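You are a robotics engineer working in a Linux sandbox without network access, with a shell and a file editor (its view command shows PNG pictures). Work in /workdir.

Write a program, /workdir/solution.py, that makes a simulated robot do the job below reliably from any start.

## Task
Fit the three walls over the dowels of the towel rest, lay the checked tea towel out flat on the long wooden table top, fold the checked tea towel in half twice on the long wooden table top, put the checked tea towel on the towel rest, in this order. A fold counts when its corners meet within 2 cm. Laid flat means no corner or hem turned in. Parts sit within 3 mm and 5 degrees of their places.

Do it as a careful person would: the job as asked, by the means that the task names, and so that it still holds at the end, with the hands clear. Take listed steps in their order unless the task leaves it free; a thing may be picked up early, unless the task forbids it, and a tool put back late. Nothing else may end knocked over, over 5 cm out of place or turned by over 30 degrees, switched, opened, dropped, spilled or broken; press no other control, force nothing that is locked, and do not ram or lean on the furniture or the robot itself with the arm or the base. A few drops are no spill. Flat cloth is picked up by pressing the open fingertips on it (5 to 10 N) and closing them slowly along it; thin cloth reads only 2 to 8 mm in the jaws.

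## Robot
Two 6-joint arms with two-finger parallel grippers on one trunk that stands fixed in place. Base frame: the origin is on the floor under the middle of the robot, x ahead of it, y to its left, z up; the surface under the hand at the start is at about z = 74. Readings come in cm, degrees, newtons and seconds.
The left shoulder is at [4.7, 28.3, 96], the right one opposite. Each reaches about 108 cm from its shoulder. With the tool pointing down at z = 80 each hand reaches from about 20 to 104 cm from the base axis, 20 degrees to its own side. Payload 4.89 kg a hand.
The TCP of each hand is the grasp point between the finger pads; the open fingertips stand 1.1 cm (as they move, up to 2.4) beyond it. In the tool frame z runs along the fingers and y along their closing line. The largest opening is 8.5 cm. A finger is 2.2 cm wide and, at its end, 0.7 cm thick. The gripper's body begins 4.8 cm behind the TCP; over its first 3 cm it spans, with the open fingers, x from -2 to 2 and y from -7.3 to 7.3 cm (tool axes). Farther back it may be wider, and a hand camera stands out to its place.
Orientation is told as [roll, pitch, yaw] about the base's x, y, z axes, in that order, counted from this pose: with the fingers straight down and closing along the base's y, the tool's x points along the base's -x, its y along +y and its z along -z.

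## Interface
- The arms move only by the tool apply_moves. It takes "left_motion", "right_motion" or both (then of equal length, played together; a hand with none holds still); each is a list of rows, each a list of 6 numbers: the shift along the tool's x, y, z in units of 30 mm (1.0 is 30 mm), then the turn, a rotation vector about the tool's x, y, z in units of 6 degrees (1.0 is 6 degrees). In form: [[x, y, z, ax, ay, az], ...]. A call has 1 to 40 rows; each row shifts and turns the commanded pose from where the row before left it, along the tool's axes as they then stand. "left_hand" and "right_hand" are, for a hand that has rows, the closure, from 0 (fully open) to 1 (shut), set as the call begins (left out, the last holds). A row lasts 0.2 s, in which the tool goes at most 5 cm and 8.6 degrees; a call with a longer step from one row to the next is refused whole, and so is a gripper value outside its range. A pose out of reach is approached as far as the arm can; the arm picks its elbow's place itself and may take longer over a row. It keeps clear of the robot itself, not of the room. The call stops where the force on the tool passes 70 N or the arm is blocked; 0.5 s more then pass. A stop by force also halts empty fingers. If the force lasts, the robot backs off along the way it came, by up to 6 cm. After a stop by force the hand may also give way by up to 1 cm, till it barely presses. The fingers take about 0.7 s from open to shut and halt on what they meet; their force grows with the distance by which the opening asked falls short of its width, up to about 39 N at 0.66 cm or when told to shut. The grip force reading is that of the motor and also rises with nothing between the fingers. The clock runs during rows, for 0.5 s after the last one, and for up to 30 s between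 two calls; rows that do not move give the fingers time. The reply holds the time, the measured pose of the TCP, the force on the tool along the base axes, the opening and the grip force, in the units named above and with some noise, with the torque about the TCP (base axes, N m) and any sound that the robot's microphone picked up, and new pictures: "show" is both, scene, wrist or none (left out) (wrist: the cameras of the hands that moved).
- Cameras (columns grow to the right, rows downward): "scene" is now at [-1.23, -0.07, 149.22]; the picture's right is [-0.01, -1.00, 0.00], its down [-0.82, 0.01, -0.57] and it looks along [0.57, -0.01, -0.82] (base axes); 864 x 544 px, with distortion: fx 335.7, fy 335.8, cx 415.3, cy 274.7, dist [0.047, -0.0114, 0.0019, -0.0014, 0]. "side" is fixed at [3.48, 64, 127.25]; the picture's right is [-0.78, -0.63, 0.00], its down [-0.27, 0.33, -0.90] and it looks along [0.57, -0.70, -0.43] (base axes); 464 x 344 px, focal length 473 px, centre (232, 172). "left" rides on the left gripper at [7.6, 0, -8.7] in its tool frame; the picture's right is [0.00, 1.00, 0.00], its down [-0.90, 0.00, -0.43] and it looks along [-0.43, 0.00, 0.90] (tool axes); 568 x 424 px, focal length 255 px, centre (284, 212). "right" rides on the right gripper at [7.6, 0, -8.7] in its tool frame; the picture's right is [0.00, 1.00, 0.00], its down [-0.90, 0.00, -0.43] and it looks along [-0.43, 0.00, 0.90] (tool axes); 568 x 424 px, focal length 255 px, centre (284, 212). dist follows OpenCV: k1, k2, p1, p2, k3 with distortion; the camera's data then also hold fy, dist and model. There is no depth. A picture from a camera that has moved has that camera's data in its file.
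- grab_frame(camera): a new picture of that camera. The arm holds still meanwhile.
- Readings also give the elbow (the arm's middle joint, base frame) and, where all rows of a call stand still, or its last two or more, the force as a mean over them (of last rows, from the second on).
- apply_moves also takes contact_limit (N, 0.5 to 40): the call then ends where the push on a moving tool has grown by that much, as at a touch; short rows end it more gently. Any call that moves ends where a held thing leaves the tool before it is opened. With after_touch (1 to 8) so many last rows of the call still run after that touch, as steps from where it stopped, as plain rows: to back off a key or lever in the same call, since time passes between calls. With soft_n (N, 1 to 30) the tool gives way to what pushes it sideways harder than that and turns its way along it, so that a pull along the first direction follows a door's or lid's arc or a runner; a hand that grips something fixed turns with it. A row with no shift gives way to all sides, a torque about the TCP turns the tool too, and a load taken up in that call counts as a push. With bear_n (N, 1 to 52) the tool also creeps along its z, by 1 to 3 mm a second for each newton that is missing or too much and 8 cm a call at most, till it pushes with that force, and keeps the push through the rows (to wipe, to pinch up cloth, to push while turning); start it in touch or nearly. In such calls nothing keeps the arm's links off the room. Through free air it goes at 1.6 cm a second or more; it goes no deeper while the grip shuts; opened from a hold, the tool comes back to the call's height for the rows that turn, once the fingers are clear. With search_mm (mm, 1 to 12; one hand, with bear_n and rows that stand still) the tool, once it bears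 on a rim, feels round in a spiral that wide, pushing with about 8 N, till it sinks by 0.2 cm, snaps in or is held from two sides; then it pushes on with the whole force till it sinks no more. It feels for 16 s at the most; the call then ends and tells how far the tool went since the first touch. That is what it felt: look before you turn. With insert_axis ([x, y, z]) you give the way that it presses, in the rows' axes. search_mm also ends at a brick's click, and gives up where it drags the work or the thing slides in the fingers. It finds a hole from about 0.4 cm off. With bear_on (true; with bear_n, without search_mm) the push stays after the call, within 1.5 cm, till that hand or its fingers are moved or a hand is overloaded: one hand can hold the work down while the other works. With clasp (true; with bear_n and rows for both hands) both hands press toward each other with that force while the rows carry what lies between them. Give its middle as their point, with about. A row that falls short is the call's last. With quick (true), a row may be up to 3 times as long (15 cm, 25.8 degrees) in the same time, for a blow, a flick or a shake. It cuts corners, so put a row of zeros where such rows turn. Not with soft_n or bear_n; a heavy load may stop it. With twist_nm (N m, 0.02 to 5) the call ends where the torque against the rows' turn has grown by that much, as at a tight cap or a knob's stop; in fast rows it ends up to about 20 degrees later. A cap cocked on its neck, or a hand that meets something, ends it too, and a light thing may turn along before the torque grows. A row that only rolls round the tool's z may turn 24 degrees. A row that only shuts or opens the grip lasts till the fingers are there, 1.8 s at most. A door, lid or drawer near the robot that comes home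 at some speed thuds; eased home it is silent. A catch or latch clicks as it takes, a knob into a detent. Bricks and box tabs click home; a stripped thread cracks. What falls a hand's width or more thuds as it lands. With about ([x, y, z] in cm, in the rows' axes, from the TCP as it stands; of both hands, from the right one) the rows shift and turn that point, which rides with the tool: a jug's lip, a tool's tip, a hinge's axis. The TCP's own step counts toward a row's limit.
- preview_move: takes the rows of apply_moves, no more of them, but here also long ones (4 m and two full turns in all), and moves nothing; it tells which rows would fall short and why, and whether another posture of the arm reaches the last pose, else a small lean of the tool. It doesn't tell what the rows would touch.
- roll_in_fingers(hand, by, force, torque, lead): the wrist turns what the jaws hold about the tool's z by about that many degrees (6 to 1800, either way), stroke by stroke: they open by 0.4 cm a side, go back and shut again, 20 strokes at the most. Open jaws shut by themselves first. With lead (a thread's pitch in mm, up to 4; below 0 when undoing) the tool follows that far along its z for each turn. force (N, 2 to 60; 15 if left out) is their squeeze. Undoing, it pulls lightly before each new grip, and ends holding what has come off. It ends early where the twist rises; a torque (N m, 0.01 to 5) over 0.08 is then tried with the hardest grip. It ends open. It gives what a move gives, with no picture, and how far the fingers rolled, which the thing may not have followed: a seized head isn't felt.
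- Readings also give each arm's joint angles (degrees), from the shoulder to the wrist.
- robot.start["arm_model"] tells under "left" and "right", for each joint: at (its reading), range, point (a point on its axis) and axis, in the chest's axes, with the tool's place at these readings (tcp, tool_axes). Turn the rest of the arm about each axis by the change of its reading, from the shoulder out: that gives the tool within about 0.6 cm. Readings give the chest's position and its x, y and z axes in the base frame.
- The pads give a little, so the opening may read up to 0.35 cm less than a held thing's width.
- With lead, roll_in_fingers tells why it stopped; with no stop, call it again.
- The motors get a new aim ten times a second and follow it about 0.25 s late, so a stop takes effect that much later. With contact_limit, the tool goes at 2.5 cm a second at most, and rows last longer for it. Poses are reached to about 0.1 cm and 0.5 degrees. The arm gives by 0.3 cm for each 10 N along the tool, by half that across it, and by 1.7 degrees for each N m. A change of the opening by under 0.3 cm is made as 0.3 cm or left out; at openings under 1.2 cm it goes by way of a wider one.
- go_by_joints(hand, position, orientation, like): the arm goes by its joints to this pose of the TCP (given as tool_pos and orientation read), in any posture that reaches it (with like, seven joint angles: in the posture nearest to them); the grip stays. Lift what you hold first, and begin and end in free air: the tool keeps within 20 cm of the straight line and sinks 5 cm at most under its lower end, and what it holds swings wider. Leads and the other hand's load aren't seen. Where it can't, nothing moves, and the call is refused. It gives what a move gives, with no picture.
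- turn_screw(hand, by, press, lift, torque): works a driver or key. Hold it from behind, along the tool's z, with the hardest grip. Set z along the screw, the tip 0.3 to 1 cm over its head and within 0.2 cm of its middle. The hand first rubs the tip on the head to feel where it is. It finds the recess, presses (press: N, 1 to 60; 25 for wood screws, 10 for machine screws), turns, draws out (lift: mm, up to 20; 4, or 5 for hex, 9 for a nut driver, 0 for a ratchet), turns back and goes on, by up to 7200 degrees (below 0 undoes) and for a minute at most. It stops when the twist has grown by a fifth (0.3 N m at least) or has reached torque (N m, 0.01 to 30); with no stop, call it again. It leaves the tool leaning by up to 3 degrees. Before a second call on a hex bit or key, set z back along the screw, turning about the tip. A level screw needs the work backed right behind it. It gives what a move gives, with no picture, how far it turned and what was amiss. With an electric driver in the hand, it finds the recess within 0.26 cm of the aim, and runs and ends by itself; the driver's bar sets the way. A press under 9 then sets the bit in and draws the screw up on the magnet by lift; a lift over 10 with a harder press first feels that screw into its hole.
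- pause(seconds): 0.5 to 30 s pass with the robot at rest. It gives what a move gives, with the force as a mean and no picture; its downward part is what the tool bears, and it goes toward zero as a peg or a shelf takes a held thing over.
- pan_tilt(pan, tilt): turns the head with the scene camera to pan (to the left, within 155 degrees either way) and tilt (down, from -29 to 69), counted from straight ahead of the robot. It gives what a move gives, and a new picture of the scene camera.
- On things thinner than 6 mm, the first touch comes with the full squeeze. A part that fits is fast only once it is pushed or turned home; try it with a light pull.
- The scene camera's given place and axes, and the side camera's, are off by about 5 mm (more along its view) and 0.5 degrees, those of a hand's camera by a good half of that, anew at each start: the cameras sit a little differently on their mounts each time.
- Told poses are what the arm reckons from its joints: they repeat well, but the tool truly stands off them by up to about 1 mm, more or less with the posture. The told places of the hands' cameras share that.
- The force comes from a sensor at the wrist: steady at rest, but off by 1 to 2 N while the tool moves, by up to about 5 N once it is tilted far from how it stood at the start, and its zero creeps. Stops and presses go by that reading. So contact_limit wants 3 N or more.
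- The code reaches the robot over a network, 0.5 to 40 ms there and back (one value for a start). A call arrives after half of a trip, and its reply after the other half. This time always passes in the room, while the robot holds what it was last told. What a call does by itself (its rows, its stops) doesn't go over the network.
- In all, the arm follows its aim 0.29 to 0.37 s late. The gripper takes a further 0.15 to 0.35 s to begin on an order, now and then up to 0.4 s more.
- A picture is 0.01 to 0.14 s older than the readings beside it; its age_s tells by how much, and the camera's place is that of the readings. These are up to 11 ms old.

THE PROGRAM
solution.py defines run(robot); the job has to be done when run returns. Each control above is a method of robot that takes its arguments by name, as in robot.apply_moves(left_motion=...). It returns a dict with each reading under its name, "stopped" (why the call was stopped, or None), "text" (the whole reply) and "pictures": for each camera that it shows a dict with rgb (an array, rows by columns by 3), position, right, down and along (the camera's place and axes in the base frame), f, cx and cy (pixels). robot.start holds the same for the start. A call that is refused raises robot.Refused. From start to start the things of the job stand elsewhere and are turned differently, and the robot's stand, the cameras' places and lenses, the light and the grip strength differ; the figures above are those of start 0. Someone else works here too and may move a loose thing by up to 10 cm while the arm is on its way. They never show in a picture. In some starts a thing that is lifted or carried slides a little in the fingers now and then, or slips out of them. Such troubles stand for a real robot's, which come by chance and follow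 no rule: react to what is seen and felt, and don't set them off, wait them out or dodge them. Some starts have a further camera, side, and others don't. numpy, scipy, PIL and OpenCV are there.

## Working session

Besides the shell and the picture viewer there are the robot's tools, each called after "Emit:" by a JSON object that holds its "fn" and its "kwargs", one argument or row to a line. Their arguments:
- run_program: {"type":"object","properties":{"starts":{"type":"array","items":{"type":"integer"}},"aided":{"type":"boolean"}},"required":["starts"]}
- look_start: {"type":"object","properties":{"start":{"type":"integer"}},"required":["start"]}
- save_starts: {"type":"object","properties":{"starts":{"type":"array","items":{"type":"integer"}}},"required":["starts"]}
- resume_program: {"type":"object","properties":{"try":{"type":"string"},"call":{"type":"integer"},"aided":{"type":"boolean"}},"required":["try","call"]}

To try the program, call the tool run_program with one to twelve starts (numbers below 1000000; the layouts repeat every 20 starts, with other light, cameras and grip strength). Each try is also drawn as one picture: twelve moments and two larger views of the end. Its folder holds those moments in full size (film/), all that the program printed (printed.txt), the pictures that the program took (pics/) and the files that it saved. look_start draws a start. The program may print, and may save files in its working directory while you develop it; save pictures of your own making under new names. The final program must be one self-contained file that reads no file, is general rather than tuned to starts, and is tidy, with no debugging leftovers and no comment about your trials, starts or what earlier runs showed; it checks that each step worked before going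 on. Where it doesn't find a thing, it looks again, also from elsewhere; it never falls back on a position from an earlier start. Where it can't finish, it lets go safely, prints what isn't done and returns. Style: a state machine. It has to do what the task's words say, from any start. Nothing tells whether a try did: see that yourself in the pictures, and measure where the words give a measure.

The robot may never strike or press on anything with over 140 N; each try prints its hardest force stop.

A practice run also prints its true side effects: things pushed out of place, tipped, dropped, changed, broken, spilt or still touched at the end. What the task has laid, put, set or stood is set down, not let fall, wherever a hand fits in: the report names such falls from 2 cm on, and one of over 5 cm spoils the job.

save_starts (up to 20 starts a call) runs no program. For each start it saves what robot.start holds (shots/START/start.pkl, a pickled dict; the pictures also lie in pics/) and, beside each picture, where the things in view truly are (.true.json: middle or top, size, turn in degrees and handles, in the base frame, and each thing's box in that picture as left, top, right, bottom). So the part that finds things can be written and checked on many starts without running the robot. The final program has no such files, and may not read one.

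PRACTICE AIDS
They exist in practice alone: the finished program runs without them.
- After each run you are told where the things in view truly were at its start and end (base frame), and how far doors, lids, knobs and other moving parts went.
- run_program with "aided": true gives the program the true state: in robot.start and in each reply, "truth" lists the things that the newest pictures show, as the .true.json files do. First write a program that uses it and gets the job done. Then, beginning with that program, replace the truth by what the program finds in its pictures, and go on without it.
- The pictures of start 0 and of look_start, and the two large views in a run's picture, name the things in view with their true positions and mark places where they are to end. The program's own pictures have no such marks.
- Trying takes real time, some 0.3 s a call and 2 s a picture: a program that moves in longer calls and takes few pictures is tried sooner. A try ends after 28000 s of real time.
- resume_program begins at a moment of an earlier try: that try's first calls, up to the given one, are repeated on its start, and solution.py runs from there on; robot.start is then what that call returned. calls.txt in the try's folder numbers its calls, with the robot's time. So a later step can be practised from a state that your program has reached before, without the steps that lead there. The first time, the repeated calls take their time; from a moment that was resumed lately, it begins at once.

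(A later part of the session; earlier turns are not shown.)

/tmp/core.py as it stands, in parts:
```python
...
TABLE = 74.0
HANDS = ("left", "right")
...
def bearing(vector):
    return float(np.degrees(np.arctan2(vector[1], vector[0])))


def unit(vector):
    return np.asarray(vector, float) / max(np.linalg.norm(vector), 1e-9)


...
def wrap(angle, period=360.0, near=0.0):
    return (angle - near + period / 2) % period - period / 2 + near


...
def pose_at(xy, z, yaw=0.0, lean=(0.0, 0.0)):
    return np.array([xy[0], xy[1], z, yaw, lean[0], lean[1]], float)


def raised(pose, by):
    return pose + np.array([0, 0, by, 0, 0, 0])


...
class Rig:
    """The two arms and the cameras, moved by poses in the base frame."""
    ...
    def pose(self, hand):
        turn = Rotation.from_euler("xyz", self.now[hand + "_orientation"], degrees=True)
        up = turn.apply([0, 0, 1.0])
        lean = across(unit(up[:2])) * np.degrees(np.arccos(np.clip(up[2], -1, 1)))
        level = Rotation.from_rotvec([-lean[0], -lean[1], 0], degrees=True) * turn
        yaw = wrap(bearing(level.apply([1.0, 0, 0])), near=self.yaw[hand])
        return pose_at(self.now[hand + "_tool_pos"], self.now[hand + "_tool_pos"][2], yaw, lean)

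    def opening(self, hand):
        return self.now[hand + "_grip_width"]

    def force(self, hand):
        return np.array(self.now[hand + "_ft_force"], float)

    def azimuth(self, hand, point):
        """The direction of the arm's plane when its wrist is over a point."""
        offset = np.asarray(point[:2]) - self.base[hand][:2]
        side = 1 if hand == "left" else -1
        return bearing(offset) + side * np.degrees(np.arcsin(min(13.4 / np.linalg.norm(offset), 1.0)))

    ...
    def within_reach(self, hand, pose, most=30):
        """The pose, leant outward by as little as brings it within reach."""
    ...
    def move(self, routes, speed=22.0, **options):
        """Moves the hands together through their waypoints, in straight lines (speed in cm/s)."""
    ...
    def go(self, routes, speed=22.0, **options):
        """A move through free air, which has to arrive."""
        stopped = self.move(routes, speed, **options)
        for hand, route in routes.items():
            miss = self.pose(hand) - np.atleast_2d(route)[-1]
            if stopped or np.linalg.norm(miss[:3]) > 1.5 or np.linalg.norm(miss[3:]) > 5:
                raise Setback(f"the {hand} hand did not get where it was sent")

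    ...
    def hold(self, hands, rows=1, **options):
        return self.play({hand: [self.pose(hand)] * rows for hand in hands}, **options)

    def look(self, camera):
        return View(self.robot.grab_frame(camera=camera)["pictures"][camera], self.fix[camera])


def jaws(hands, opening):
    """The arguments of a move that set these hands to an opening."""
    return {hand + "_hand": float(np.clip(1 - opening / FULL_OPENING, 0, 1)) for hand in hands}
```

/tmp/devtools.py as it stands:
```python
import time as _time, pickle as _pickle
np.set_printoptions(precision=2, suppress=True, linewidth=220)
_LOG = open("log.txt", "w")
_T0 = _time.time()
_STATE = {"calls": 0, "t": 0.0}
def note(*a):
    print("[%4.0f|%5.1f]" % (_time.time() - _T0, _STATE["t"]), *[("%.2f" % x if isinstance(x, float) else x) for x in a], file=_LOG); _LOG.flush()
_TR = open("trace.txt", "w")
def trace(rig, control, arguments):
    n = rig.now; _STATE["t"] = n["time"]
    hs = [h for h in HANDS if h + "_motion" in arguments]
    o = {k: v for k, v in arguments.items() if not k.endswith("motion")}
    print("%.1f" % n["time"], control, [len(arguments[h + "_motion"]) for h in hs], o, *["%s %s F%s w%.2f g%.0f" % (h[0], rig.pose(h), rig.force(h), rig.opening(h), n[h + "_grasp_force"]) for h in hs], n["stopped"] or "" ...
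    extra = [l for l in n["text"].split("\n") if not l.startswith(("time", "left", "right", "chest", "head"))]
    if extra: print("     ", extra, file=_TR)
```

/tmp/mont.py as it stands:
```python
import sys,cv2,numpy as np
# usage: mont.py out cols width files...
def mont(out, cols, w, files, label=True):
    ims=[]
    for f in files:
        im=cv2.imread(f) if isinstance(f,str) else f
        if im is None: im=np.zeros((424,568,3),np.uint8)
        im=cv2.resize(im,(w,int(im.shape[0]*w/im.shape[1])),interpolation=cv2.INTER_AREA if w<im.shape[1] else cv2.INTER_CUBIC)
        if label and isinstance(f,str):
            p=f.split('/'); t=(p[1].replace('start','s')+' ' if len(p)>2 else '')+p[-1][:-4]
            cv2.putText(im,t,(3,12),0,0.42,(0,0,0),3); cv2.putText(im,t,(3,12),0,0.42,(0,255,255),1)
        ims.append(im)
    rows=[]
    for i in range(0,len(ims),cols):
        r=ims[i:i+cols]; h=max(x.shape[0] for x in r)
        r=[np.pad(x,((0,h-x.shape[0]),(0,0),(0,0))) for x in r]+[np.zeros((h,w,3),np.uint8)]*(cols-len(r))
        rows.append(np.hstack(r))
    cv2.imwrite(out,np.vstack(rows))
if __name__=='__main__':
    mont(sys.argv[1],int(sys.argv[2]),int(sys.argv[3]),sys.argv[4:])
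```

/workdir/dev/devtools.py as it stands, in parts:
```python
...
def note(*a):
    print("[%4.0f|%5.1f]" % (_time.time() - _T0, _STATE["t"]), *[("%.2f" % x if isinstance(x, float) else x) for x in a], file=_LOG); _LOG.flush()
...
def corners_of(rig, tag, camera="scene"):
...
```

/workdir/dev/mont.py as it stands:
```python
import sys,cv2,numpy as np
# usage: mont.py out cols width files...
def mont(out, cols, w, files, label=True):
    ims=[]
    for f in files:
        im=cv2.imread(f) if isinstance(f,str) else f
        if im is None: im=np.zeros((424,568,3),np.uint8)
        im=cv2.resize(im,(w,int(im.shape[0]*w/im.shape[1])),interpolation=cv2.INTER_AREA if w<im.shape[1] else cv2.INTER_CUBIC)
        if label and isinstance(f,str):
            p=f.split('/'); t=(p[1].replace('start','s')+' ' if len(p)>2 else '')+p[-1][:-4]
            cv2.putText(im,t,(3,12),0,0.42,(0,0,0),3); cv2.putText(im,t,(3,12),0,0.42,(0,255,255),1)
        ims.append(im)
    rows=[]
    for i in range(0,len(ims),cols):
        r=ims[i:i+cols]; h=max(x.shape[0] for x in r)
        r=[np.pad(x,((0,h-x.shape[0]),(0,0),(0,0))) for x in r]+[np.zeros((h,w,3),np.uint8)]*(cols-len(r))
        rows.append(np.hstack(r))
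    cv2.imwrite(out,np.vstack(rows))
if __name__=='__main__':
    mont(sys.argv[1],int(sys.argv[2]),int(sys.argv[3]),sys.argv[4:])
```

```bash
cd /workdir && ls runs/007_start3/pics/*right.png | tr '\n' ' '; sed -n 10,34p runs/007_start3/trace.txt | cut -c1-170; python3 - <<'E'
import sys,glob,cv2
sys.path.insert(0,'dev')
from mont import mont
f=sorted(glob.glob('runs/007_start3/pics/*right.png'))[1:]
f=[x for i,x in enumerate(f) if i//3 in (0,1,3,5,6)]
ims=[cv2.imread(x)[130:400,134:434] for x in f]
ims=[ims[j*3+i] for i in range(3) for j in range(5)]
mont('v/a.png',5,360,ims)
E
```

```text
runs/007_start3/pics/000_right.png runs/007_start3/pics/017_right.png runs/007_start3/pics/020_right.png runs/007_start3/pics/023_right.png runs/007_start3/pics/037_right.png runs/007_start3/pics/039_right.png runs/007_start3/pics/043_right.png runs/007_start3/pics/056_right.png runs/007_start3/pics/059_right.png runs/007_start3/pics/062_right.png runs/007_start3/pics/075_right.png runs/007_start3/pics/081_right.png runs/007_start3/pics/084_right.png runs/007_start3/pics/096_right.png runs/007_start3/pics/099_right.png runs/007_start3/pics/102_right.png runs/007_start3/pics/113_right.png runs/007_start3/pics/119_right.png runs/007_start3/pics/122_right.png runs/007_start3/pics/133_right.png runs/007_start3/pics/135_right.png runs/007_start3/pics/139_right.png runs/007_start3/pics/150_right.png runs/007_start3/pics/152_right.png runs/007_start3/pics/155_right.png 26.8 apply_moves [3] {} r [ 51.81  16.65  76.94 104.4   -0.12   0.07] F[ 0.2 -0.1 -0.3] w4.00 g0  
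28.5 apply_moves [5] {'bear_n': 7} r [ 51.87  16.68  76.36 104.5   -0.08   0.29] F[-1.2 -1.9  8.2] w4.07 g2  
34.5 apply_moves [2] {'bear_n': 7, 'right_hand': 1.0} r [ 51.79  16.65  76.58 104.7    0.49  -0.29] F[-1.1  0.7  8.1] w0.37 g5  
35.8 apply_moves [3] {} r [ 51.84  16.64  81.2  104.6   -0.03   0.1 ] F[-0.1  0.5 -0.8] w0.37 g4  
37.9 apply_moves [7] {} r [ 51.81  16.64  97.2  104.6    0.12  -0.07] F[-0.1  0.2 -0.8] w0.37 g4  
46.7 apply_moves [40] {'contact_limit': 6} r [ 54.41  -2.93  96.84 104.6    0.12  -0.07] F[-0.4  2.9 -0.2] w0.37 g4  
49.3 apply_moves [11] {'contact_limit': 6} r [ 55.1   -8.3   96.69 104.7   -0.07  -0.12] F[-0.1  0.4 -0.4] w0.00 g27 stopped in row 11 (right hand): the held thing left t
      ['stopped in row 11 (right hand): the held thing left the tool; the commanded pose is now the measured one']
50.8 apply_moves [1] {'right_hand': 0.5294117647058824} r [ 55.1   -8.3   96.69 104.7   -0.07  -0.12] F[ 0.1  0.7 -0.7] w4.00 g0  
55.5 apply_moves [20, 20] {} l [ 47.89  11.92 130.     5.    -0.     0.  ] F[-1.3 -0.5 -0.3] w0.28 g33 r [ 47.95 -26.08  94.99   0.     0.1    0.  ] F[-0.2 -0.3 -0.7] w4.
59.7 apply_moves [17] {} l [48.14 46.11 98.07  5.    0.01 -0.1 ] F[-1.3 -0.3 -0.5] w0.28 g33  
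63.6 apply_moves [16] {'right_hand': 0.5294117647058824} r [46.9  10.9  84.07 94.6   0.08  0.31] F[ 0.   0.3 -0.1] w4.00 g0  
64.9 apply_moves [3] {} r [46.84 10.93 76.92 94.6   0.12 -0.29] F[-0.2  0.2 -0.1] w4.00 g0  
66.6 apply_moves [5] {'bear_n': 7} r [46.89 10.92 76.44 94.6   0.31 -0.08] F[-0.5  0.9  7.4] w4.05 g1  
68.4 apply_moves [2] {'bear_n': 7, 'right_hand': 1.0} r [46.88 10.94 76.57 94.6   0.01 -0.1 ] F[-0.1  0.3  5.9] w0.23 g32  
69.7 apply_moves [3] {} r [46.8  10.88 81.21 94.6  -0.08 -0.21] F[-0.3  0.4 -0.7] w0.23 g33  
71.8 apply_moves [7] {} r [46.79 10.9  97.29 94.6  -0.08 -0.21] F[-0.4  0.5 -0.9] w0.23 g33  
80.2 apply_moves [40] {'contact_limit': 6} r [46.08 -7.48 96.99 94.6   0.22 -0.28] F[-0.2  5.  -0.5] w0.23 g33 stopped in row 39 (right hand): the force on the tool chang
      ["stopped in row 39 (right hand): the force on the tool changed by as much as was asked; the commanded pose now lies on the row's line, as far along as the tool got
82.2 apply_moves [1] {'right_hand': 0.5294117647058824} r [46.1  -7.46 97.02 94.5   0.22 -0.28] F[-0.1  0.3 -0.4] w4.05 g0  
86.6 apply_moves [18, 18] {} l [ 48.1   11.93 130.06   5.2   -0.03   0.3 ] F[ 0.  -0.1  0.1] w0.23 g33 r [ 47.96 -26.16  94.93   0.    -0.    -0.1 ] F[-0.3  0.  -0.4] w4.
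90.7 apply_moves [17] {} l [48.22 46.11 97.93  5.1   0.03 -0.3 ] F[-0.3  0.  -0.1] w0.23 g33  
94.0 apply_moves [13] {'right_hand': 0.5294117647058824} r [41.11 12.48 83.88 -9.    0.02  0.1 ] F[-0.5  0.5 -0.3] w4.05 g0  
95.3 apply_moves [3] {} r [41.17 12.59 77.09 -9.    0.02  0.1 ] F[-0.2  0.5 -0.3] w4.05 g0  
97.0 apply_moves [5] {'bear_n': 7} r [41.14 12.61 76.44 -9.3   0.1  -0.02] F[-1.5  0.3  8.3] w4.07 g1  
```

View /workdir/v/a.png

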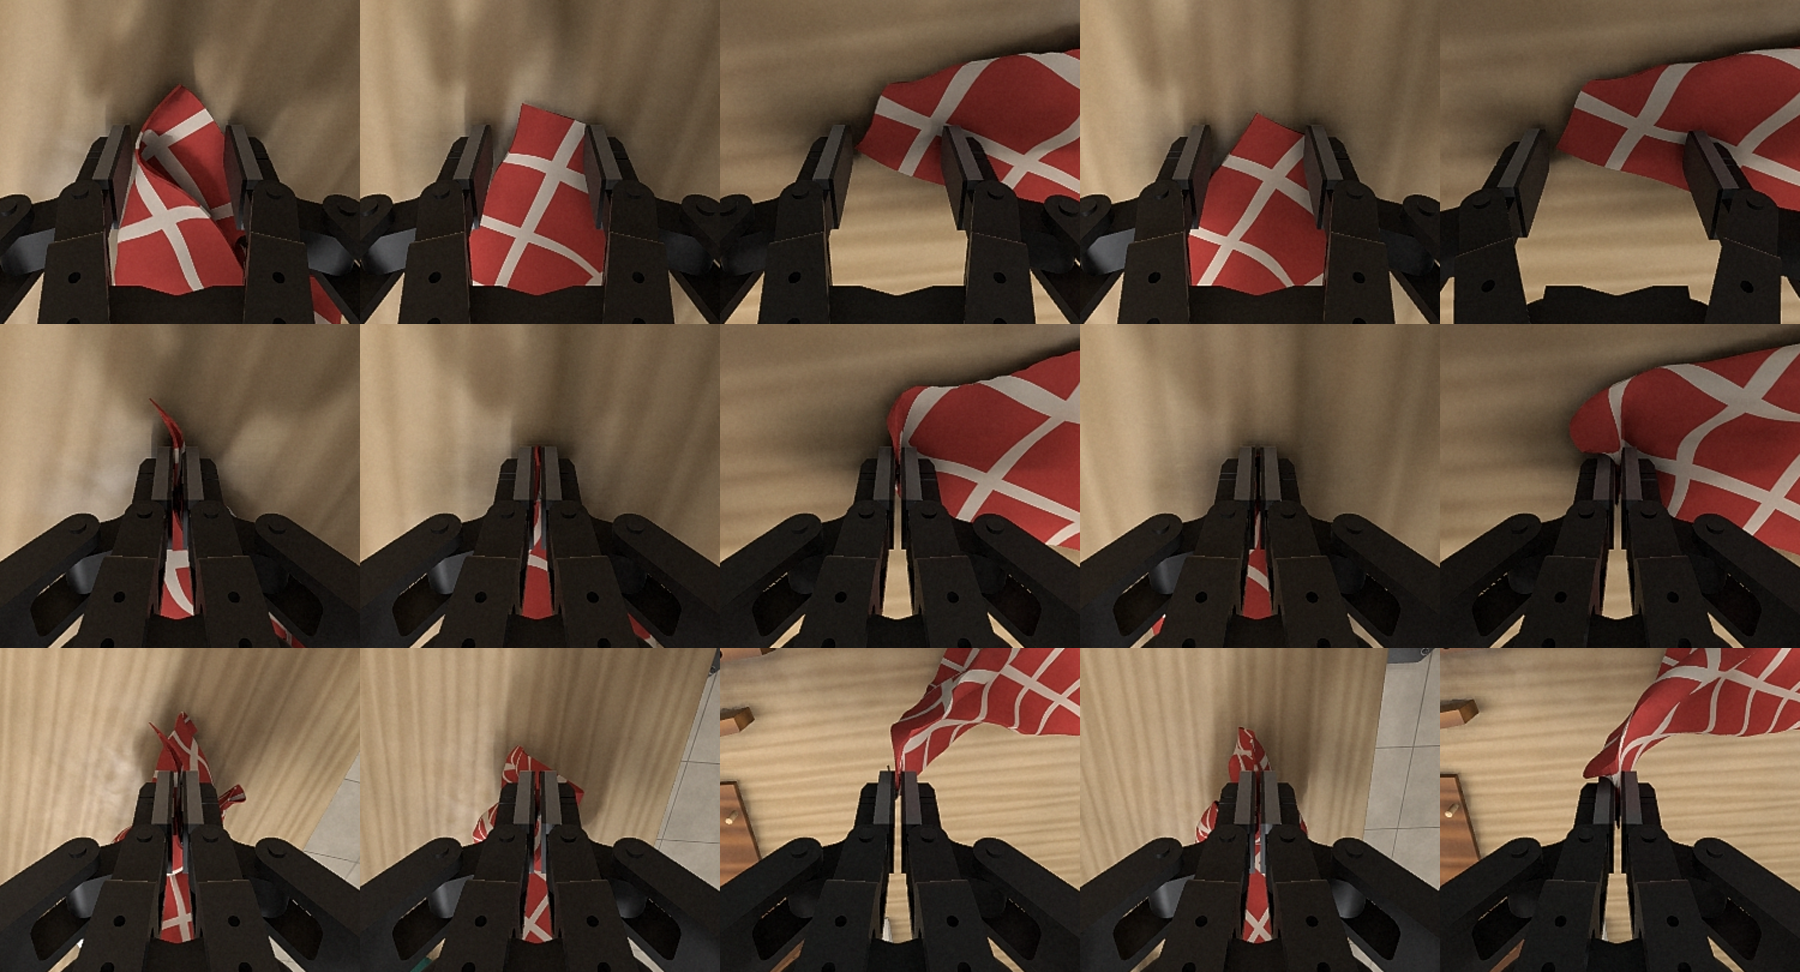

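```bash
cd /workdir
cat > dev/c3.py <<'E'
def touch(rig, hand, press):
    for _ in range(4):
        rig.hold([hand], 4, bear_n=press)
        if rig.force(hand)[2] > 0.6 * press: break

def pinch(rig, spots, opening=4.0, press=5, pic=False):
    over = {h: rig.within_reach(h, pose_at(p, TABLE + 8, wrap(yaw, 360, rig.azimuth(h, p)))) for h, (p, yaw) in spots.items()}
    routes = {}
    for h in spots:
        here = rig.pose(h); lvl = max(here[2], over[h][2])
        routes[h] = [raised(here, lvl - here[2]), raised(over[h], lvl - over[h][2]), over[h], raised(over[h], -5.2)]
    rig.go(routes, speed=[22, 22, 22, 12], **jaws(spots, opening))
    for h in spots: touch(rig, h, press)
    rig.hold(list(spots), 1, **jaws(spots, 0))
    f = [(rig.opening(h), rig.now[h + "_grasp_force"], rig.force(h)[2]) for h in spots]
    rig.move({h: raised(rig.pose(h), 2) for h in spots}, speed=10, **jaws(spots, 0))
    note("pinched", list(spots), f, [(rig.opening(h), rig.now[h + "_grasp_force"]) for h in spots])

def stretch(rig, first, limit=4):
    l, r = rig.pose("left"), rig.pose("right")
    u = np.r_[unit(l[:3] - r[:3]), 0, 0, 0]
    st = rig.move({"left": l + first * u / 2, "right": r - first * u / 2}, speed=2.0, contact_limit=limit)
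    d = np.linalg.norm(rig.pose("left")[:3] - rig.pose("right")[:3])
    note("stretched", d, rig.force("left"), rig.force("right"), rig.opening("left"), rig.opening("right"), (st or "")[:70])
    return d

def run(robot):
    rig = Rig(robot)
    T = robot.start["truth"]
    top = [t for t in T if t["name"] == "long wooden table top"][0]["top"]
    rest = [t for t in T if t["name"] == "towel rest" and "centre" in t][0]["centre"]
    tw = [t for t in T if t["name"] == "checked tea towel"][0]
    edge = top[0] - 34
    ym = (rest[1] + 17 + top[1] + 52) / 2
    xm = max(edge + 18, 45)
    note("edge", edge, "ym", ym, "xm", xm)
    c = np.array(tw["centre"][:2])
    k = max(np.array(tw["own_corners"])[:, :2], key=lambda p: np.linalg.norm(p - c))
    d = unit(c - k)
    rig.go({"left": pose_at((50, 30), 105), "right": pose_at((45, -30), 105)})
    pinch(rig, {"left": (k + 2.0 * d, wrap(bearing(d), 180))})
    rig.go({"left": [pose_at((xm, ym - 12), 131, 0), pose_at((xm, ym - 12), 126, 0), pose_at((xm, ym + 20), 102, 0)]}, speed=[22, 15, 15])
    K = corners_of(rig, "drag"); rig.look("left")
    a = int(np.argmin(K[:, 1] + 2 * K[:, 2]))
    bis = lambda K, a: unit(sum(unit(K[(a + j) % 4] - K[a])[:2] for j in (1, 3)))
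    d = bis(K, a)
    pinch(rig, {"right": (K[a, :2] + 1.8 * d, bearing(d))})
    rig.go({"left": pose_at((xm, ym + 15), 85, 0), "right": pose_at((xm, ym - 22), 95, 90)})
    rig.hold(["left"], **jaws(["left"], 6))
    rig.go({"left": [pose_at((xm, ym + 20), 100), pose_at((40, 55), 105), pose_at((40, 55), 105), pose_at((40, 55), 105)],
            "right": [pose_at((xm, ym - 15), 110, 90), pose_at((xm - 3, ym - 3), 132, 90), pose_at((xm - 3, ym - 3), 128, 90), pose_at((xm - 3, ym - 36), 104, 90)]}, speed=[22, 22, 15, 15])
    K = corners_of(rig, "drag A%d" % a)
    cc = (a + 2) % 4
    d = bis(K, cc)
    pinch(rig, {"left": (K[cc, :2] + 1.8 * d, bearing(d))})
    x0 = max(edge + 2, 35)
    rig.go({"left": [pose_at((xm, ym + 15), 108, -90), pose_at((x0, ym + 24), 106, -90)], "right": [pose_at((xm, ym - 28), 108, 90), pose_at((x0, ym - 24), 106, 90)]}, speed=18)
    half = stretch(rig, 10) / 2 - 0.8
    K = corners_of(rig, "diag")
    yd = ym + 1
    rig.go({"left": [pose_at((x0, yd + half), 101, -90), pose_at((x0 + 32, yd + half), 80, -90)], "right": [pose_at((x0, yd - half), 101, 90), pose_at((x0 + 32, yd - half), 80, 90)]}, speed=15)
    rig.hold(["left"], **jaws(["left"], 4))
    rig.go({"left": raised(rig.pose("left"), 15)})
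    K = corners_of(rig, "left off"); rig.look("left"); rig.look("right")
    b = max(((a + 1) % 4, (a + 3) % 4), key=lambda i: np.linalg.norm(K[i] - K[a]))
    d = unit(unit(K[a] - K[b]) + unit(K[cc] - K[b]))[:2]
    pinch(rig, {"left": (K[b, :2] + 1.8 * d, bearing(d))})
    rig.go({"left": [pose_at((x0 + 10, ym + 15), 100, -90), pose_at((x0, ym + 19), 112, -90)], "right": [pose_at((x0 + 15, ym - 22), 100, 90), pose_at((x0, ym - 19), 112, 90)]}, speed=18)
    half = stretch(rig, 12) / 2 - 0.4
    K = corners_of(rig, "edge")
    rig.go({"left": [pose_at((x0, ym + half), 107, -110), pose_at((x0 + 34, ym + half), 78.5, -135), pose_at((x0 + 36, ym + half), 76.8, -135)], "right": [pose_at((x0, ym - half), 107, 110), pose_at((x0 + 34, ym - half), 78.5, 135), pose_at((x0 + 36, ym - half), 76.8, 135)]}, speed=[15, 15, 8])
    K = corners_of(rig, "laid")
    rig.hold(HANDS, **jaws(HANDS, 5))
    rig.go({h: raised(rig.pose(h), 12) for h in HANDS})
    rig.look("left"); rig.look("right")
    rig.go({"left": pose_at((40, 55), 112), "right": pose_at((45, -30), 112)})
    K = corners_of(rig, "flat")
E
cat dev/core.py dev/devtools.py dev/c3.py > solution.py
```

```text
(no output)
```

Emit:
{"fn": "run_program", "kwargs": {
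  "starts": [0,2,3,9],
  "aided": true
}}

```text
start 0: the program crashed; ended at 43 s after 16 calls; force stops 0; side effects: tea towel is still touched; picture: runs/008_start0/film.png
truly, at the start (base frame, cm): towel rest middle [59.5, -20.5, 75.5], turned -85.0 degrees; long wall middle [42.9, -20.7, 75.8], turned -92.0 degrees; short wall middle [38.6, -25.6, 75.8], turned -88.0 degrees; short wall middle [32.8, -13.7, 75.8], turned -99.0 degrees; checked tea towel middle [58.2, 27.0, 76.5], its own corners [[62.2, 36.5, 76.3], [50.5, 26.9, 75.8], [50.6, 21.5, 77.7], [67.2, 25.4, 74.1]], 21% lying open; long wooden table top top [64.0, 10.0, 74.0], turned 90.0 degrees; towel rest top [58.6, -20.6, 75.2], turned -85.0 degrees; sponge box middle [64.0, -55.5, 75.8], turned -90.0 degrees; descaler box middle [54.5, -48.0, 75.4], turned 0.0 degrees; scourer box middle [51.5, -56.5, 75.9], turned 0.0 degrees; towel rest leaflet middle [86.9, -10.6, 87.3], turned -89.0 degrees; glove box middle [41.0, -48.0, 75.3], turned 0.0 degrees; dish soap box middle [39.0, -56.5, 75.5], turned 0.0 degrees; brown carton left top flap middle [57.0, -73.0, 74.9], turned to 0.0 degrees (shut 90.0, open 0.0)
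truly, at the end (base frame, cm): towel rest middle [59.5, -20.5, 75.5], turned -85.0 degrees; long wall middle [42.9, -20.7, 75.8], turned -92.0 degrees; short wall middle [38.6, -25.6, 75.8], turned -88.0 degrees; short wall middle [32.8, -13.7, 75.8], turned -99.0 degrees; checked tea towel middle [45.7, 25.1, 96.2], its own corners [[45.0, 35.2, 74.1], [50.6, 18.6, 95.6], [46.2, 20.3, 121.9], [49.4, 18.1, 81.2]], 10% lying open; long wooden table top top [64.0, 10.0, 74.0], turned 90.0 degrees; towel rest top [58.6, -20.6, 75.2], turned -85.0 degrees; cutlery cup middle [63.5, 67.5, 78.3], turned -90.0 degrees; glass tier middle [49.0, 74.8, 76.1], turned -90.0 degrees; drying peg middle [63.5, 74.4, 77.4], turned -90.0 degrees; drying peg middle [63.5, 80.2, 77.4], turned -90.0 degrees
truly, parts that move: brown carton left top flap turns from 90 (shut) to 0 (open) degrees: 0 at the start, 0 to 0 on the way, 0 at the end
Traceback (most recent call last):
  File "solution.py", line 351, in run
    rig.go({"left": [pose_at((xm, ym + 20), 100), pose_at((40, 55), 105), pose_at((40, 55), 105), pose_at((40, 55), 105)],
    ~~~~~~^^^^^^^^^^^^^^^^^^^^^^^^^^^^^^^^^^^^^^^^^^^^^^^^^^^^^^^^^^^^^^^^^^^^^^^^^^^^^^^^^^^^^^^^^^^^^^^^^^^^^^^^^^^^^^^^
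  File "solution.py", line 255, in go
    raise Setback(f"the {hand} hand did not get where it was sent")
<run_path>.Setback: the left hand did not get where it was sent

start 2: the program crashed; ended at 34 s after 13 calls; force stops 0; side effects: tea towel is still touched; picture: runs/008_start2/film.png
truly, at the start (base frame, cm): towel rest middle [56.3, -27.2, 75.5], turned -90.0 degrees; long wall middle [39.1, -19.4, 75.8], turned -85.0 degrees; short wall middle [33.1, -24.7, 75.8], turned -95.0 degrees; short wall middle [28.0, -31.1, 75.8], turned -94.0 degrees; checked tea towel middle [45.4, 15.3, 76.2], its own corners [[41.1, 25.2, 75.4], [42.3, 8.3, 74.1], [43.6, 5.3, 74.4], [50.9, 24.5, 74.1]], 27% lying open; long wooden table top top [59.0, 0.0, 74.0], turned 90.0 degrees; towel rest top [55.4, -27.2, 75.2], turned -90.0 degrees; descaler box middle [49.5, -58.0, 75.4], turned 0.0 degrees; sponge box middle [59.0, -65.5, 75.8], turned -90.0 degrees; scourer box middle [46.5, -66.5, 75.9], turned 0.0 degrees; glove box middle [36.0, -58.0, 75.3], turned 0.0 degrees; towel rest leaflet middle [81.9, -19.2, 87.3], turned -88.0 degrees
truly, at the end (base frame, cm): towel rest middle [56.3, -27.2, 75.5], turned -90.0 degrees; long wall middle [39.1, -19.4, 75.8], turned -85.0 degrees; short wall middle [33.1, -24.7, 75.8], turned -95.0 degrees; short wall middle [28.0, -31.1, 75.8], turned -94.0 degrees; checked tea towel middle [46.8, 22.1, 76.4], its own corners [[45.3, 28.7, 74.8], [45.8, 3.2, 74.1], [43.1, 6.2, 75.5], [43.1, 31.1, 74.8]], 29% lying open; long wooden table top top [59.0, 0.0, 74.0], turned 90.0 degrees; towel rest top [55.4, -27.2, 75.2], turned -90.0 degrees; cutlery cup middle [58.5, 57.5, 78.3], turned -90.0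 degrees; glass tier middle [44.0, 64.8, 76.1], turned -90.0 degrees; drying peg middle [58.5, 64.4, 77.4], turned -90.0 degrees; drying peg middle [58.5, 70.2, 77.4], turned -90.0 degrees; towel rest leaflet middle [81.9, -19.2, 87.3], turned -88.0 degrees; drying peg middle [58.5, 76.0, 77.4], turned -90.0 degrees
Traceback (most recent call last):
  File "solution.py", line 349, in run
    rig.go({"left": pose_at((xm, ym + 15), 85, 0), "right": pose_at((xm, ym - 22), 95, 90)})
    ~~~~~~^^^^^^^^^^^^^^^^^^^^^^^^^^^^^^^^^^^^^^^^^^^^^^^^^^^^^^^^^^^^^^^^^^^^^^^^^^^^^^^^^^
  File "solution.py", line 255, in go
    raise Setback(f"the {hand} hand did not get where it was sent")
<run_path>.Setback: the left hand did not get where it was sent

start 3: the program crashed; ended at 34 s after 15 calls; force stops 0; side effects: tea towel is still touched; picture: runs/008_start3/film.png
truly, at the start (base frame, cm): towel rest middle [60.5, -26.1, 75.5], turned -96.0 degrees; long wall middle [43.3, -20.0, 75.8], turned -86.0 degrees; short wall middle [38.8, -23.5, 75.8], turned -90.0 degrees; short wall middle [35.3, -10.6, 75.8], turned -90.0 degrees; checked tea towel middle [56.3, 18.1, 76.2], its own corners [[55.3, 29.5, 75.6], [46.8, 13.1, 74.3], [51.5, 11.2, 78.1], [66.6, 22.8, 74.1]], 26% lying open; long wooden table top top [64.0, 5.0, 74.0], turned 90.0 degrees; towel rest top [59.6, -26.0, 75.2], turned -96.0 degrees; towel rest leaflet middle [86.4, -16.8, 87.3], turned -93.0 degrees; descaler box middle [54.5, -53.0, 75.4], turned 0.0 degrees; glove box middle [41.0, -53.0, 75.3], turned 0.0 degrees; sponge box middle [64.0, -60.5, 75.8], turned -90.0 degrees; scourer box middle [51.5, -61.5, 75.9], turned 0.0 degrees
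truly, at the end (base frame, cm): towel rest middle [60.5, -26.1, 75.5], turned -96.0 degrees; long wall middle [43.3, -20.0, 75.8], turned -86.0 degrees; short wall middle [38.8, -23.5, 75.8], turned -90.0 degrees; short wall middle [35.3, -10.6, 75.8], turned -90.0 degrees; checked tea towel middle [46.1, 21.4, 100.6], its own corners [[54.7, 21.3, 77.4], [46.3, 17.8, 94.8], [47.4, 13.8, 123.6], [41.8, 27.1, 88.6]], 14% lying open; long wooden table top top [64.0, 5.0, 74.0], turned 90.0 degrees; towel rest top [59.6, -26.0, 75.2], turned -96.0 degrees; glass tier middle [49.0, 69.8, 76.1], turned -90.0 degrees; cutlery cup middle [63.5, 62.5, 78.3], turned -90.0 degrees; drying peg middle [63.5, 69.4, 77.4], turned -90.0 degrees; drying peg middle [63.5, 75.2, 77.4], turned -90.0 degrees; drying peg middle [63.5, 81.0, 77.4], turned -90.0 degrees
Traceback (most recent call last):
  File "solution.py", line 351, in run
    rig.go({"left": [pose_at((xm, ym + 20), 100), pose_at((40, 55), 105), pose_at((40, 55), 105), pose_at((40, 55), 105)],
    ~~~~~~^^^^^^^^^^^^^^^^^^^^^^^^^^^^^^^^^^^^^^^^^^^^^^^^^^^^^^^^^^^^^^^^^^^^^^^^^^^^^^^^^^^^^^^^^^^^^^^^^^^^^^^^^^^^^^^^
  File "solution.py", line 255, in go
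    raise Setback(f"the {hand} hand did not get where it was sent")
<run_path>.Setback: the left hand did not get where it was sent

start 9: the program crashed; ended at 37 s after 15 calls; force stops 0; side effects: tea towel is still touched; picture: runs/008_start9/film.png
truly, at the start (base frame, cm): towel rest middle [61.6, -28.4, 75.5], turned -86.0 degrees; long wall middle [44.8, -16.1, 75.8], turned 87.0 degrees; short wall middle [39.5, -36.7, 75.8], turned -94.0 degrees; short wall middle [34.0, -24.7, 75.8], turned -98.0 degrees; checked tea towel middle [58.9, 22.0, 76.2], its own corners [[57.3, 31.8, 77.1], [54.3, 16.3, 74.1], [55.1, 14.3, 76.7], [67.6, 27.5, 74.1]], 24% lying open; long wooden table top top [64.0, 5.0, 74.0], turned 90.0 degrees; towel rest top [60.7, -28.5, 75.2], turned -86.0 degrees; descaler box middle [54.5, -53.0, 75.4], turned 0.0 degrees; glove box middle [41.0, -53.0, 75.3], turned 0.0 degrees; towel rest leaflet middle [86.6, -19.4, 87.3], turned -90.0 degrees; scourer box middle [51.5, -61.5, 75.9], turned 0.0 degrees; sponge box middle [64.0, -60.5, 75.8], turned -90.0 degrees
truly, at the end (base frame, cm): towel rest middle [61.6, -28.4, 75.5], turned -86.0 degrees; long wall middle [44.8, -16.1, 75.8], turned 87.0 degrees; short wall middle [39.5, -36.7, 75.8], turned -94.0 degrees; short wall middle [34.0, -24.7, 75.8], turned -98.0 degrees; checked tea towel middle [45.1, 17.7, 98.9], its own corners [[44.5, 22.6, 83.8], [45.5, 17.1, 126.5], [53.6, 25.5, 100.8], [40.1, 10.8, 74.3]], 18% lying open; long wooden table top top [64.0, 5.0, 74.0], turned 90.0 degrees; towel rest top [60.7, -28.5, 75.2], turned -86.0 degrees; glass tier middle [49.0, 69.8, 76.1], turned -90.0 degrees; cutlery cup middle [63.5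, 62.5, 78.3], turned -90.0 degrees; drying peg middle [63.5, 69.4, 77.4], turned -90.0 degrees; drying peg middle [63.5, 75.2, 77.4], turned -90.0 degrees; drying peg middle [63.5, 81.0, 77.4], turned -90.0 degrees
Traceback (most recent call last):
  File "solution.py", line 351, in run
    rig.go({"left": [pose_at((xm, ym + 20), 100), pose_at((40, 55), 105), pose_at((40, 55), 105), pose_at((40, 55), 105)],
    ~~~~~~^^^^^^^^^^^^^^^^^^^^^^^^^^^^^^^^^^^^^^^^^^^^^^^^^^^^^^^^^^^^^^^^^^^^^^^^^^^^^^^^^^^^^^^^^^^^^^^^^^^^^^^^^^^^^^^^
  File "solution.py", line 255, in go
    raise Setback(f"the {hand} hand did not get where it was sent")
<run_path>.Setback: the left hand did not get where it was sent
```

```bash
cd /workdir; for s in 0 2 3 9; do echo == $s; cat runs/008_start$s/log.txt | cut -c1-200; done
```

```text
== 0
[   0|  0.0] edge 30.00 ym 29.25 xm 48.00
[  48| 17.4] pinched ['left'] [(0.4, 9.0, np.float64(8.3))] [(0.15, 38.7)]
[  73| 23.9] drag [[50.0, 49.3, 101.0], [48.2, 28.9, 74.1], [39.6, 14.8, 74.4], [41.5, 42.7, 77.1]] 0.25 101.40
[ 115| 37.5] pinched ['right'] [(0.2, 14.7, np.float64(10.2))] [(0.2, 14.4)]
== 2
[   0|  0.0] edge 25.00 ym 20.90 xm 45
[  26| 10.7] pinched ['left'] [(0.21, 23.6, np.float64(6.2))] [(0.21, 24.1)]
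[  55| 17.1] drag [[47.5, 37.7, 87.4], [54.5, 25.8, 74.1], [48.9, 25.3, 74.1], [46.7, 39.3, 89.6]] 0.19 101.60
[ 101| 31.3] pinched ['right'] [(0.23, 6.0, np.float64(5.7))] [(0.23, 5.4)]
== 3
[   0|  0.0] edge 30.00 ym 23.95 xm 48.00
[  25| 11.2] pinched ['left'] [(0.23, 33.0, np.float64(7.1))] [(0.23, 33.0)]
[  54| 17.7] drag [[46.0, 43.9, 101.3], [47.8, 31.4, 74.1], [58.0, 15.6, 74.1], [53.1, 51.1, 78.6]] 0.23 101.50
[  83| 28.0] pinched ['right'] [(0.07, 31.2, np.float64(12.9))] [(0.05, 29.6)]
== 9
[   0|  0.0] edge 30.00 ym 22.80 xm 48.00
[  43| 14.5] pinched ['left'] [(0.65, 4.7, np.float64(8.7))] [(0.15, 21.6)]
[  69| 21.1] drag [[49.2, 39.7, 74.6], [47.1, 17.9, 74.2], [57.5, 29.9, 74.1], [54.2, 42.8, 92.9]] 0.23 100.80
[  97| 30.7] pinched ['right'] [(0.19, 22.2, np.float64(7.8))] [(0.19, 21.8)]
```

```bash
cd /workdir && for s in 0 2 3 9; do echo == $s; tail -n 11 runs/008_start$s/trace.txt | grep -v "^      \[" | cut -c1-330; done
```

```text
== 0
10.2 apply_moves [4] {'bear_n': 5} l [61.38 34.75 76.49 67.1   0.12  0.28] F[-0.6 -0.2  4.2] w4.00 g1  
15.9 apply_moves [1] {'left_hand': 1.0} l [61.4  34.75 76.64 67.1   0.08  0.18] F[-1.5  0.7  8.3] w0.40 g9  
17.4 apply_moves [1] {'left_hand': 1.0} l [61.37 34.77 78.37 67.1   0.08  0.18] F[ 0.1  0.2 -0.6] w0.15 g39  
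23.9 apply_moves [29] {} l [ 47.9   49.27 102.     0.3    0.1    0.  ] F[0.2 0.  0. ] w0.15 g39  
29.4 apply_moves [21] {'right_hand': 0.5294117647058824} r [40.09 16.41 76.76 72.3  -0.16 -0.16] F[0.2 0.2 0.3] w4.00 g0  
30.9 apply_moves [4] {'bear_n': 5} r [40.08 16.42 76.23 72.3  -0.    0.  ] F[-0.8 -1.5  6.6] w4.00 g1  
36.6 apply_moves [1] {'right_hand': 1.0} r [40.08 16.49 76.41 72.3  -0.    0.  ] F[-0.8 -0.9 10.2] w0.20 g15  
37.5 apply_moves [1] {'right_hand': 1.0} r [40.06 16.46 77.98 72.4   0.03  0.1 ] F[ 0.2  0.9 -0.7] w0.20 g14  
39.2 apply_moves [5, 5] {} l [48.09 44.16 85.02 -0.   -0.2  -0.2 ] F[-0.3  0.1  0.6] w0.15 g39 r [47.98  7.2  95.09 89.9  -0.   -0.2 ] F[-0.4  0.7 -0.9] w0.20 g14  
40.9 apply_moves [1] {'left_hand': 0.2941176470588235} l [48.07 44.18 85.02  0.1  -0.2  -0.2 ] F[-0.3  0.2  0.9] w6.05 g0  
43.4 apply_moves [26, 26] {} l [ 42.71  53.03 103.37   0.1   -0.2   -0.  ] F[-0.1  0.4  0.9] w6.05 g0 r [ 46.26  21.25 122.9   89.9    0.1   -0.  ] F[-0.2  0.2 -0.4] w0.20 g15  
== 2
6.8 apply_moves [19] {'left_hand': 0.5294117647058824} l [ 41.84  23.46  76.85 -66.8    0.01   0.22] F[-0.1  0.   0.7] w4.00 g0  
8.3 apply_moves [4] {'bear_n': 5} l [ 41.86  23.48  76.57 -66.8    0.05   0.13] F[-0.2  0.4  3.7] w4.00 g0  
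9.8 apply_moves [1] {'left_hand': 1.0} l [ 41.88  23.5   76.71 -66.7   -0.05  -0.13] F[ 1.5 -0.1  6.2] w0.21 g24  
10.7 apply_moves [1] {'left_hand': 1.0} l [ 41.79  23.51  78.46 -66.7    0.07   0.35] F[ 0.5  0.5 -0.5] w0.21 g24  
17.1 apply_moves [29] {} l [ 44.96  40.84 102.1    0.     0.1   -0.2 ] F[0.2 0.  0.2] w0.21 g24  
23.3 apply_moves [23] {'right_hand': 0.5294117647058824} r [50.38 26.39 76.66 40.4   0.06 -0.08] F[0.4 0.  2.5] w4.03 g0  
24.7 apply_moves [4] {'bear_n': 5} r [50.35 26.42 76.58 40.4   0.14 -0.01] F[-0.1 -0.3  4.2] w4.03 g0  
30.4 apply_moves [1] {'right_hand': 1.0} r [50.37 26.38 76.73 40.5   0.21 -0.09] F[ 1.2 -0.6  5.7] w0.23 g6  
31.3 apply_moves [1] {'right_hand': 1.0} r [50.33 26.36 78.37 40.5   0.08  0.06] F[ 0.5  0.  -0.5] w0.23 g5  
34.0 apply_moves [8, 8] {} l [45.02 35.91 85.01  0.    0.1  -0.2 ] F[0.1 0.3 0.4] w0.16 g24 r [44.83 -0.99 95.14 89.8  -0.3  -0.1 ] F[ 0.3  0.5 -0.4] w0.00 g0 stopped in row 8 (right hand): the held thing left the tool; the commanded pose is now the measured one 
== 3
8.8 apply_moves [4] {'bear_n': 5} l [ 55.43  27.63  76.37 -85.     0.29   0.13] F[-1.   0.3  3.3] w4.05 g0  
10.3 apply_moves [1] {'left_hand': 1.0} l [ 55.47  27.64  76.54 -85.     0.19   0.12] F[-0.6 -0.6  7.1] w0.23 g33  
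11.2 apply_moves [1] {'left_hand': 1.0} l [ 55.48  27.68  78.2  -85.     0.3    0.03] F[ 0.  -0.7 -0.9] w0.23 g33  
17.7 apply_moves [29] {} l [ 47.94  43.99 102.14   0.1    0.1    0.  ] F[-0.8  0.   0.1] w0.21 g32  
23.9 apply_moves [24] {'right_hand': 0.5294117647058824} r [ 57.3   17.32  76.82 110.4   -0.22   0.02] F[ 0.  -0.3 -0.3] w4.00 g0  
25.4 apply_moves [4] {'bear_n': 5} r [ 57.35  17.34  76.39 110.5   -0.2    0.25] F[-0.5 -1.5  8. ] w4.07 g2  
27.1 apply_moves [1] {'right_hand': 1.0} r [ 57.3   17.43  76.61 110.5    0.35  -0.08] F[-2.   1.8 12.9] w0.07 g31  
28.0 apply_moves [1] {'right_hand': 1.0} r [ 57.28  17.33  77.9  110.6   -0.19  -0.07] F[-0.4  0.1 -0.2] w0.05 g30  
29.9 apply_moves [6, 6] {} l [48.03 38.9  84.98  0.1   0.1   0.  ] F[-0.1  0.3  0.5] w0.21 g33 r [48.03  1.89 94.96 90.    0.3   0.1 ] F[-0.1 -0.3 -0.1] w0.05 g30  
31.7 apply_moves [1] {'left_hand': 0.2941176470588235} l [48.03 38.91 84.93  0.   -0.    0.  ] F[-0.2  0.6  0.3] w5.96 g0  
34.3 apply_moves [26, 26] {} l [ 41.32  53.18 104.13   0.    -0.    -0.1 ] F[-0.3 -0.2  0. ] w5.96 g0 r [ 45.51  18.04 126.87  90.     0.4   -0.2 ] F[-0.2  0.  -0.5] w0.05 g30  
== 9
7.5 apply_moves [4] {'bear_n': 5} l [65.89 26.55 76.46 32.4   0.59  0.38] F[-0.8 -0.3  6.5] w4.09 g1  
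13.1 apply_moves [1] {'left_hand': 1.0} l [65.88 26.53 76.68 32.4   0.25  0.16] F[-2.  -0.2  8.7] w0.65 g5  
14.5 apply_moves [1] {'left_hand': 1.0} l [65.85 26.54 78.22 32.4   0.2   0.25] F[-0.7  0.5 -1.4] w0.15 g22  
21.1 apply_moves [30] {} l [ 48.    42.93 102.04   0.2   -0.1   -0.1 ] F[-0.3  0.1 -1.1] w0.15 g22  
27.1 apply_moves [22] {'right_hand': 0.5294117647058824} r [47.81 19.58 76.79 66.6   0.09 -0.04] F[0.2 0.8 0.4] w4.00 g0  
28.5 apply_moves [4] {'bear_n': 5} r [47.85 19.59 76.41 66.6   0.26  0.1 ] F[-0.6 -1.4  6.5] w4.03 g1  
29.9 apply_moves [1] {'right_hand': 1.0} r [47.88 19.64 76.58 66.6  -0.    0.  ] F[-0.2  0.2  7.8] w0.19 g22  
30.7 apply_moves [1] {'right_hand': 1.0} r [47.78 19.59 78.17 66.6  -0.    0.  ] F[0.  0.1 0.3] w0.19 g22  
32.5 apply_moves [6, 6] {} l [47.99 37.75 84.97 -0.3   0.4  -0.2 ] F[ 0.3  0.2 -0.8] w0.15 g22 r [48.12  0.76 94.94 90.1   0.1  -0.1 ] F[ 0.3  0.9 -0.3] w0.19 g22  
34.1 apply_moves [1] {'left_hand': 0.2941176470588235} l [47.98 37.77 85.   -0.3   0.3  -0.2 ] F[ 0.4  0.8 -0.4] w6.08 g0  
36.8 apply_moves [26, 26] {} l [ 41.31  52.99 104.17   0.2   -0.2   -0.1 ] F[-0.2  0.  -0.9] w6.08 g0 r [ 45.5   17.25 127.33  90.    -0.     0.  ] F[-0.8 -0.1 -0.3] w0.19 g22  
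```

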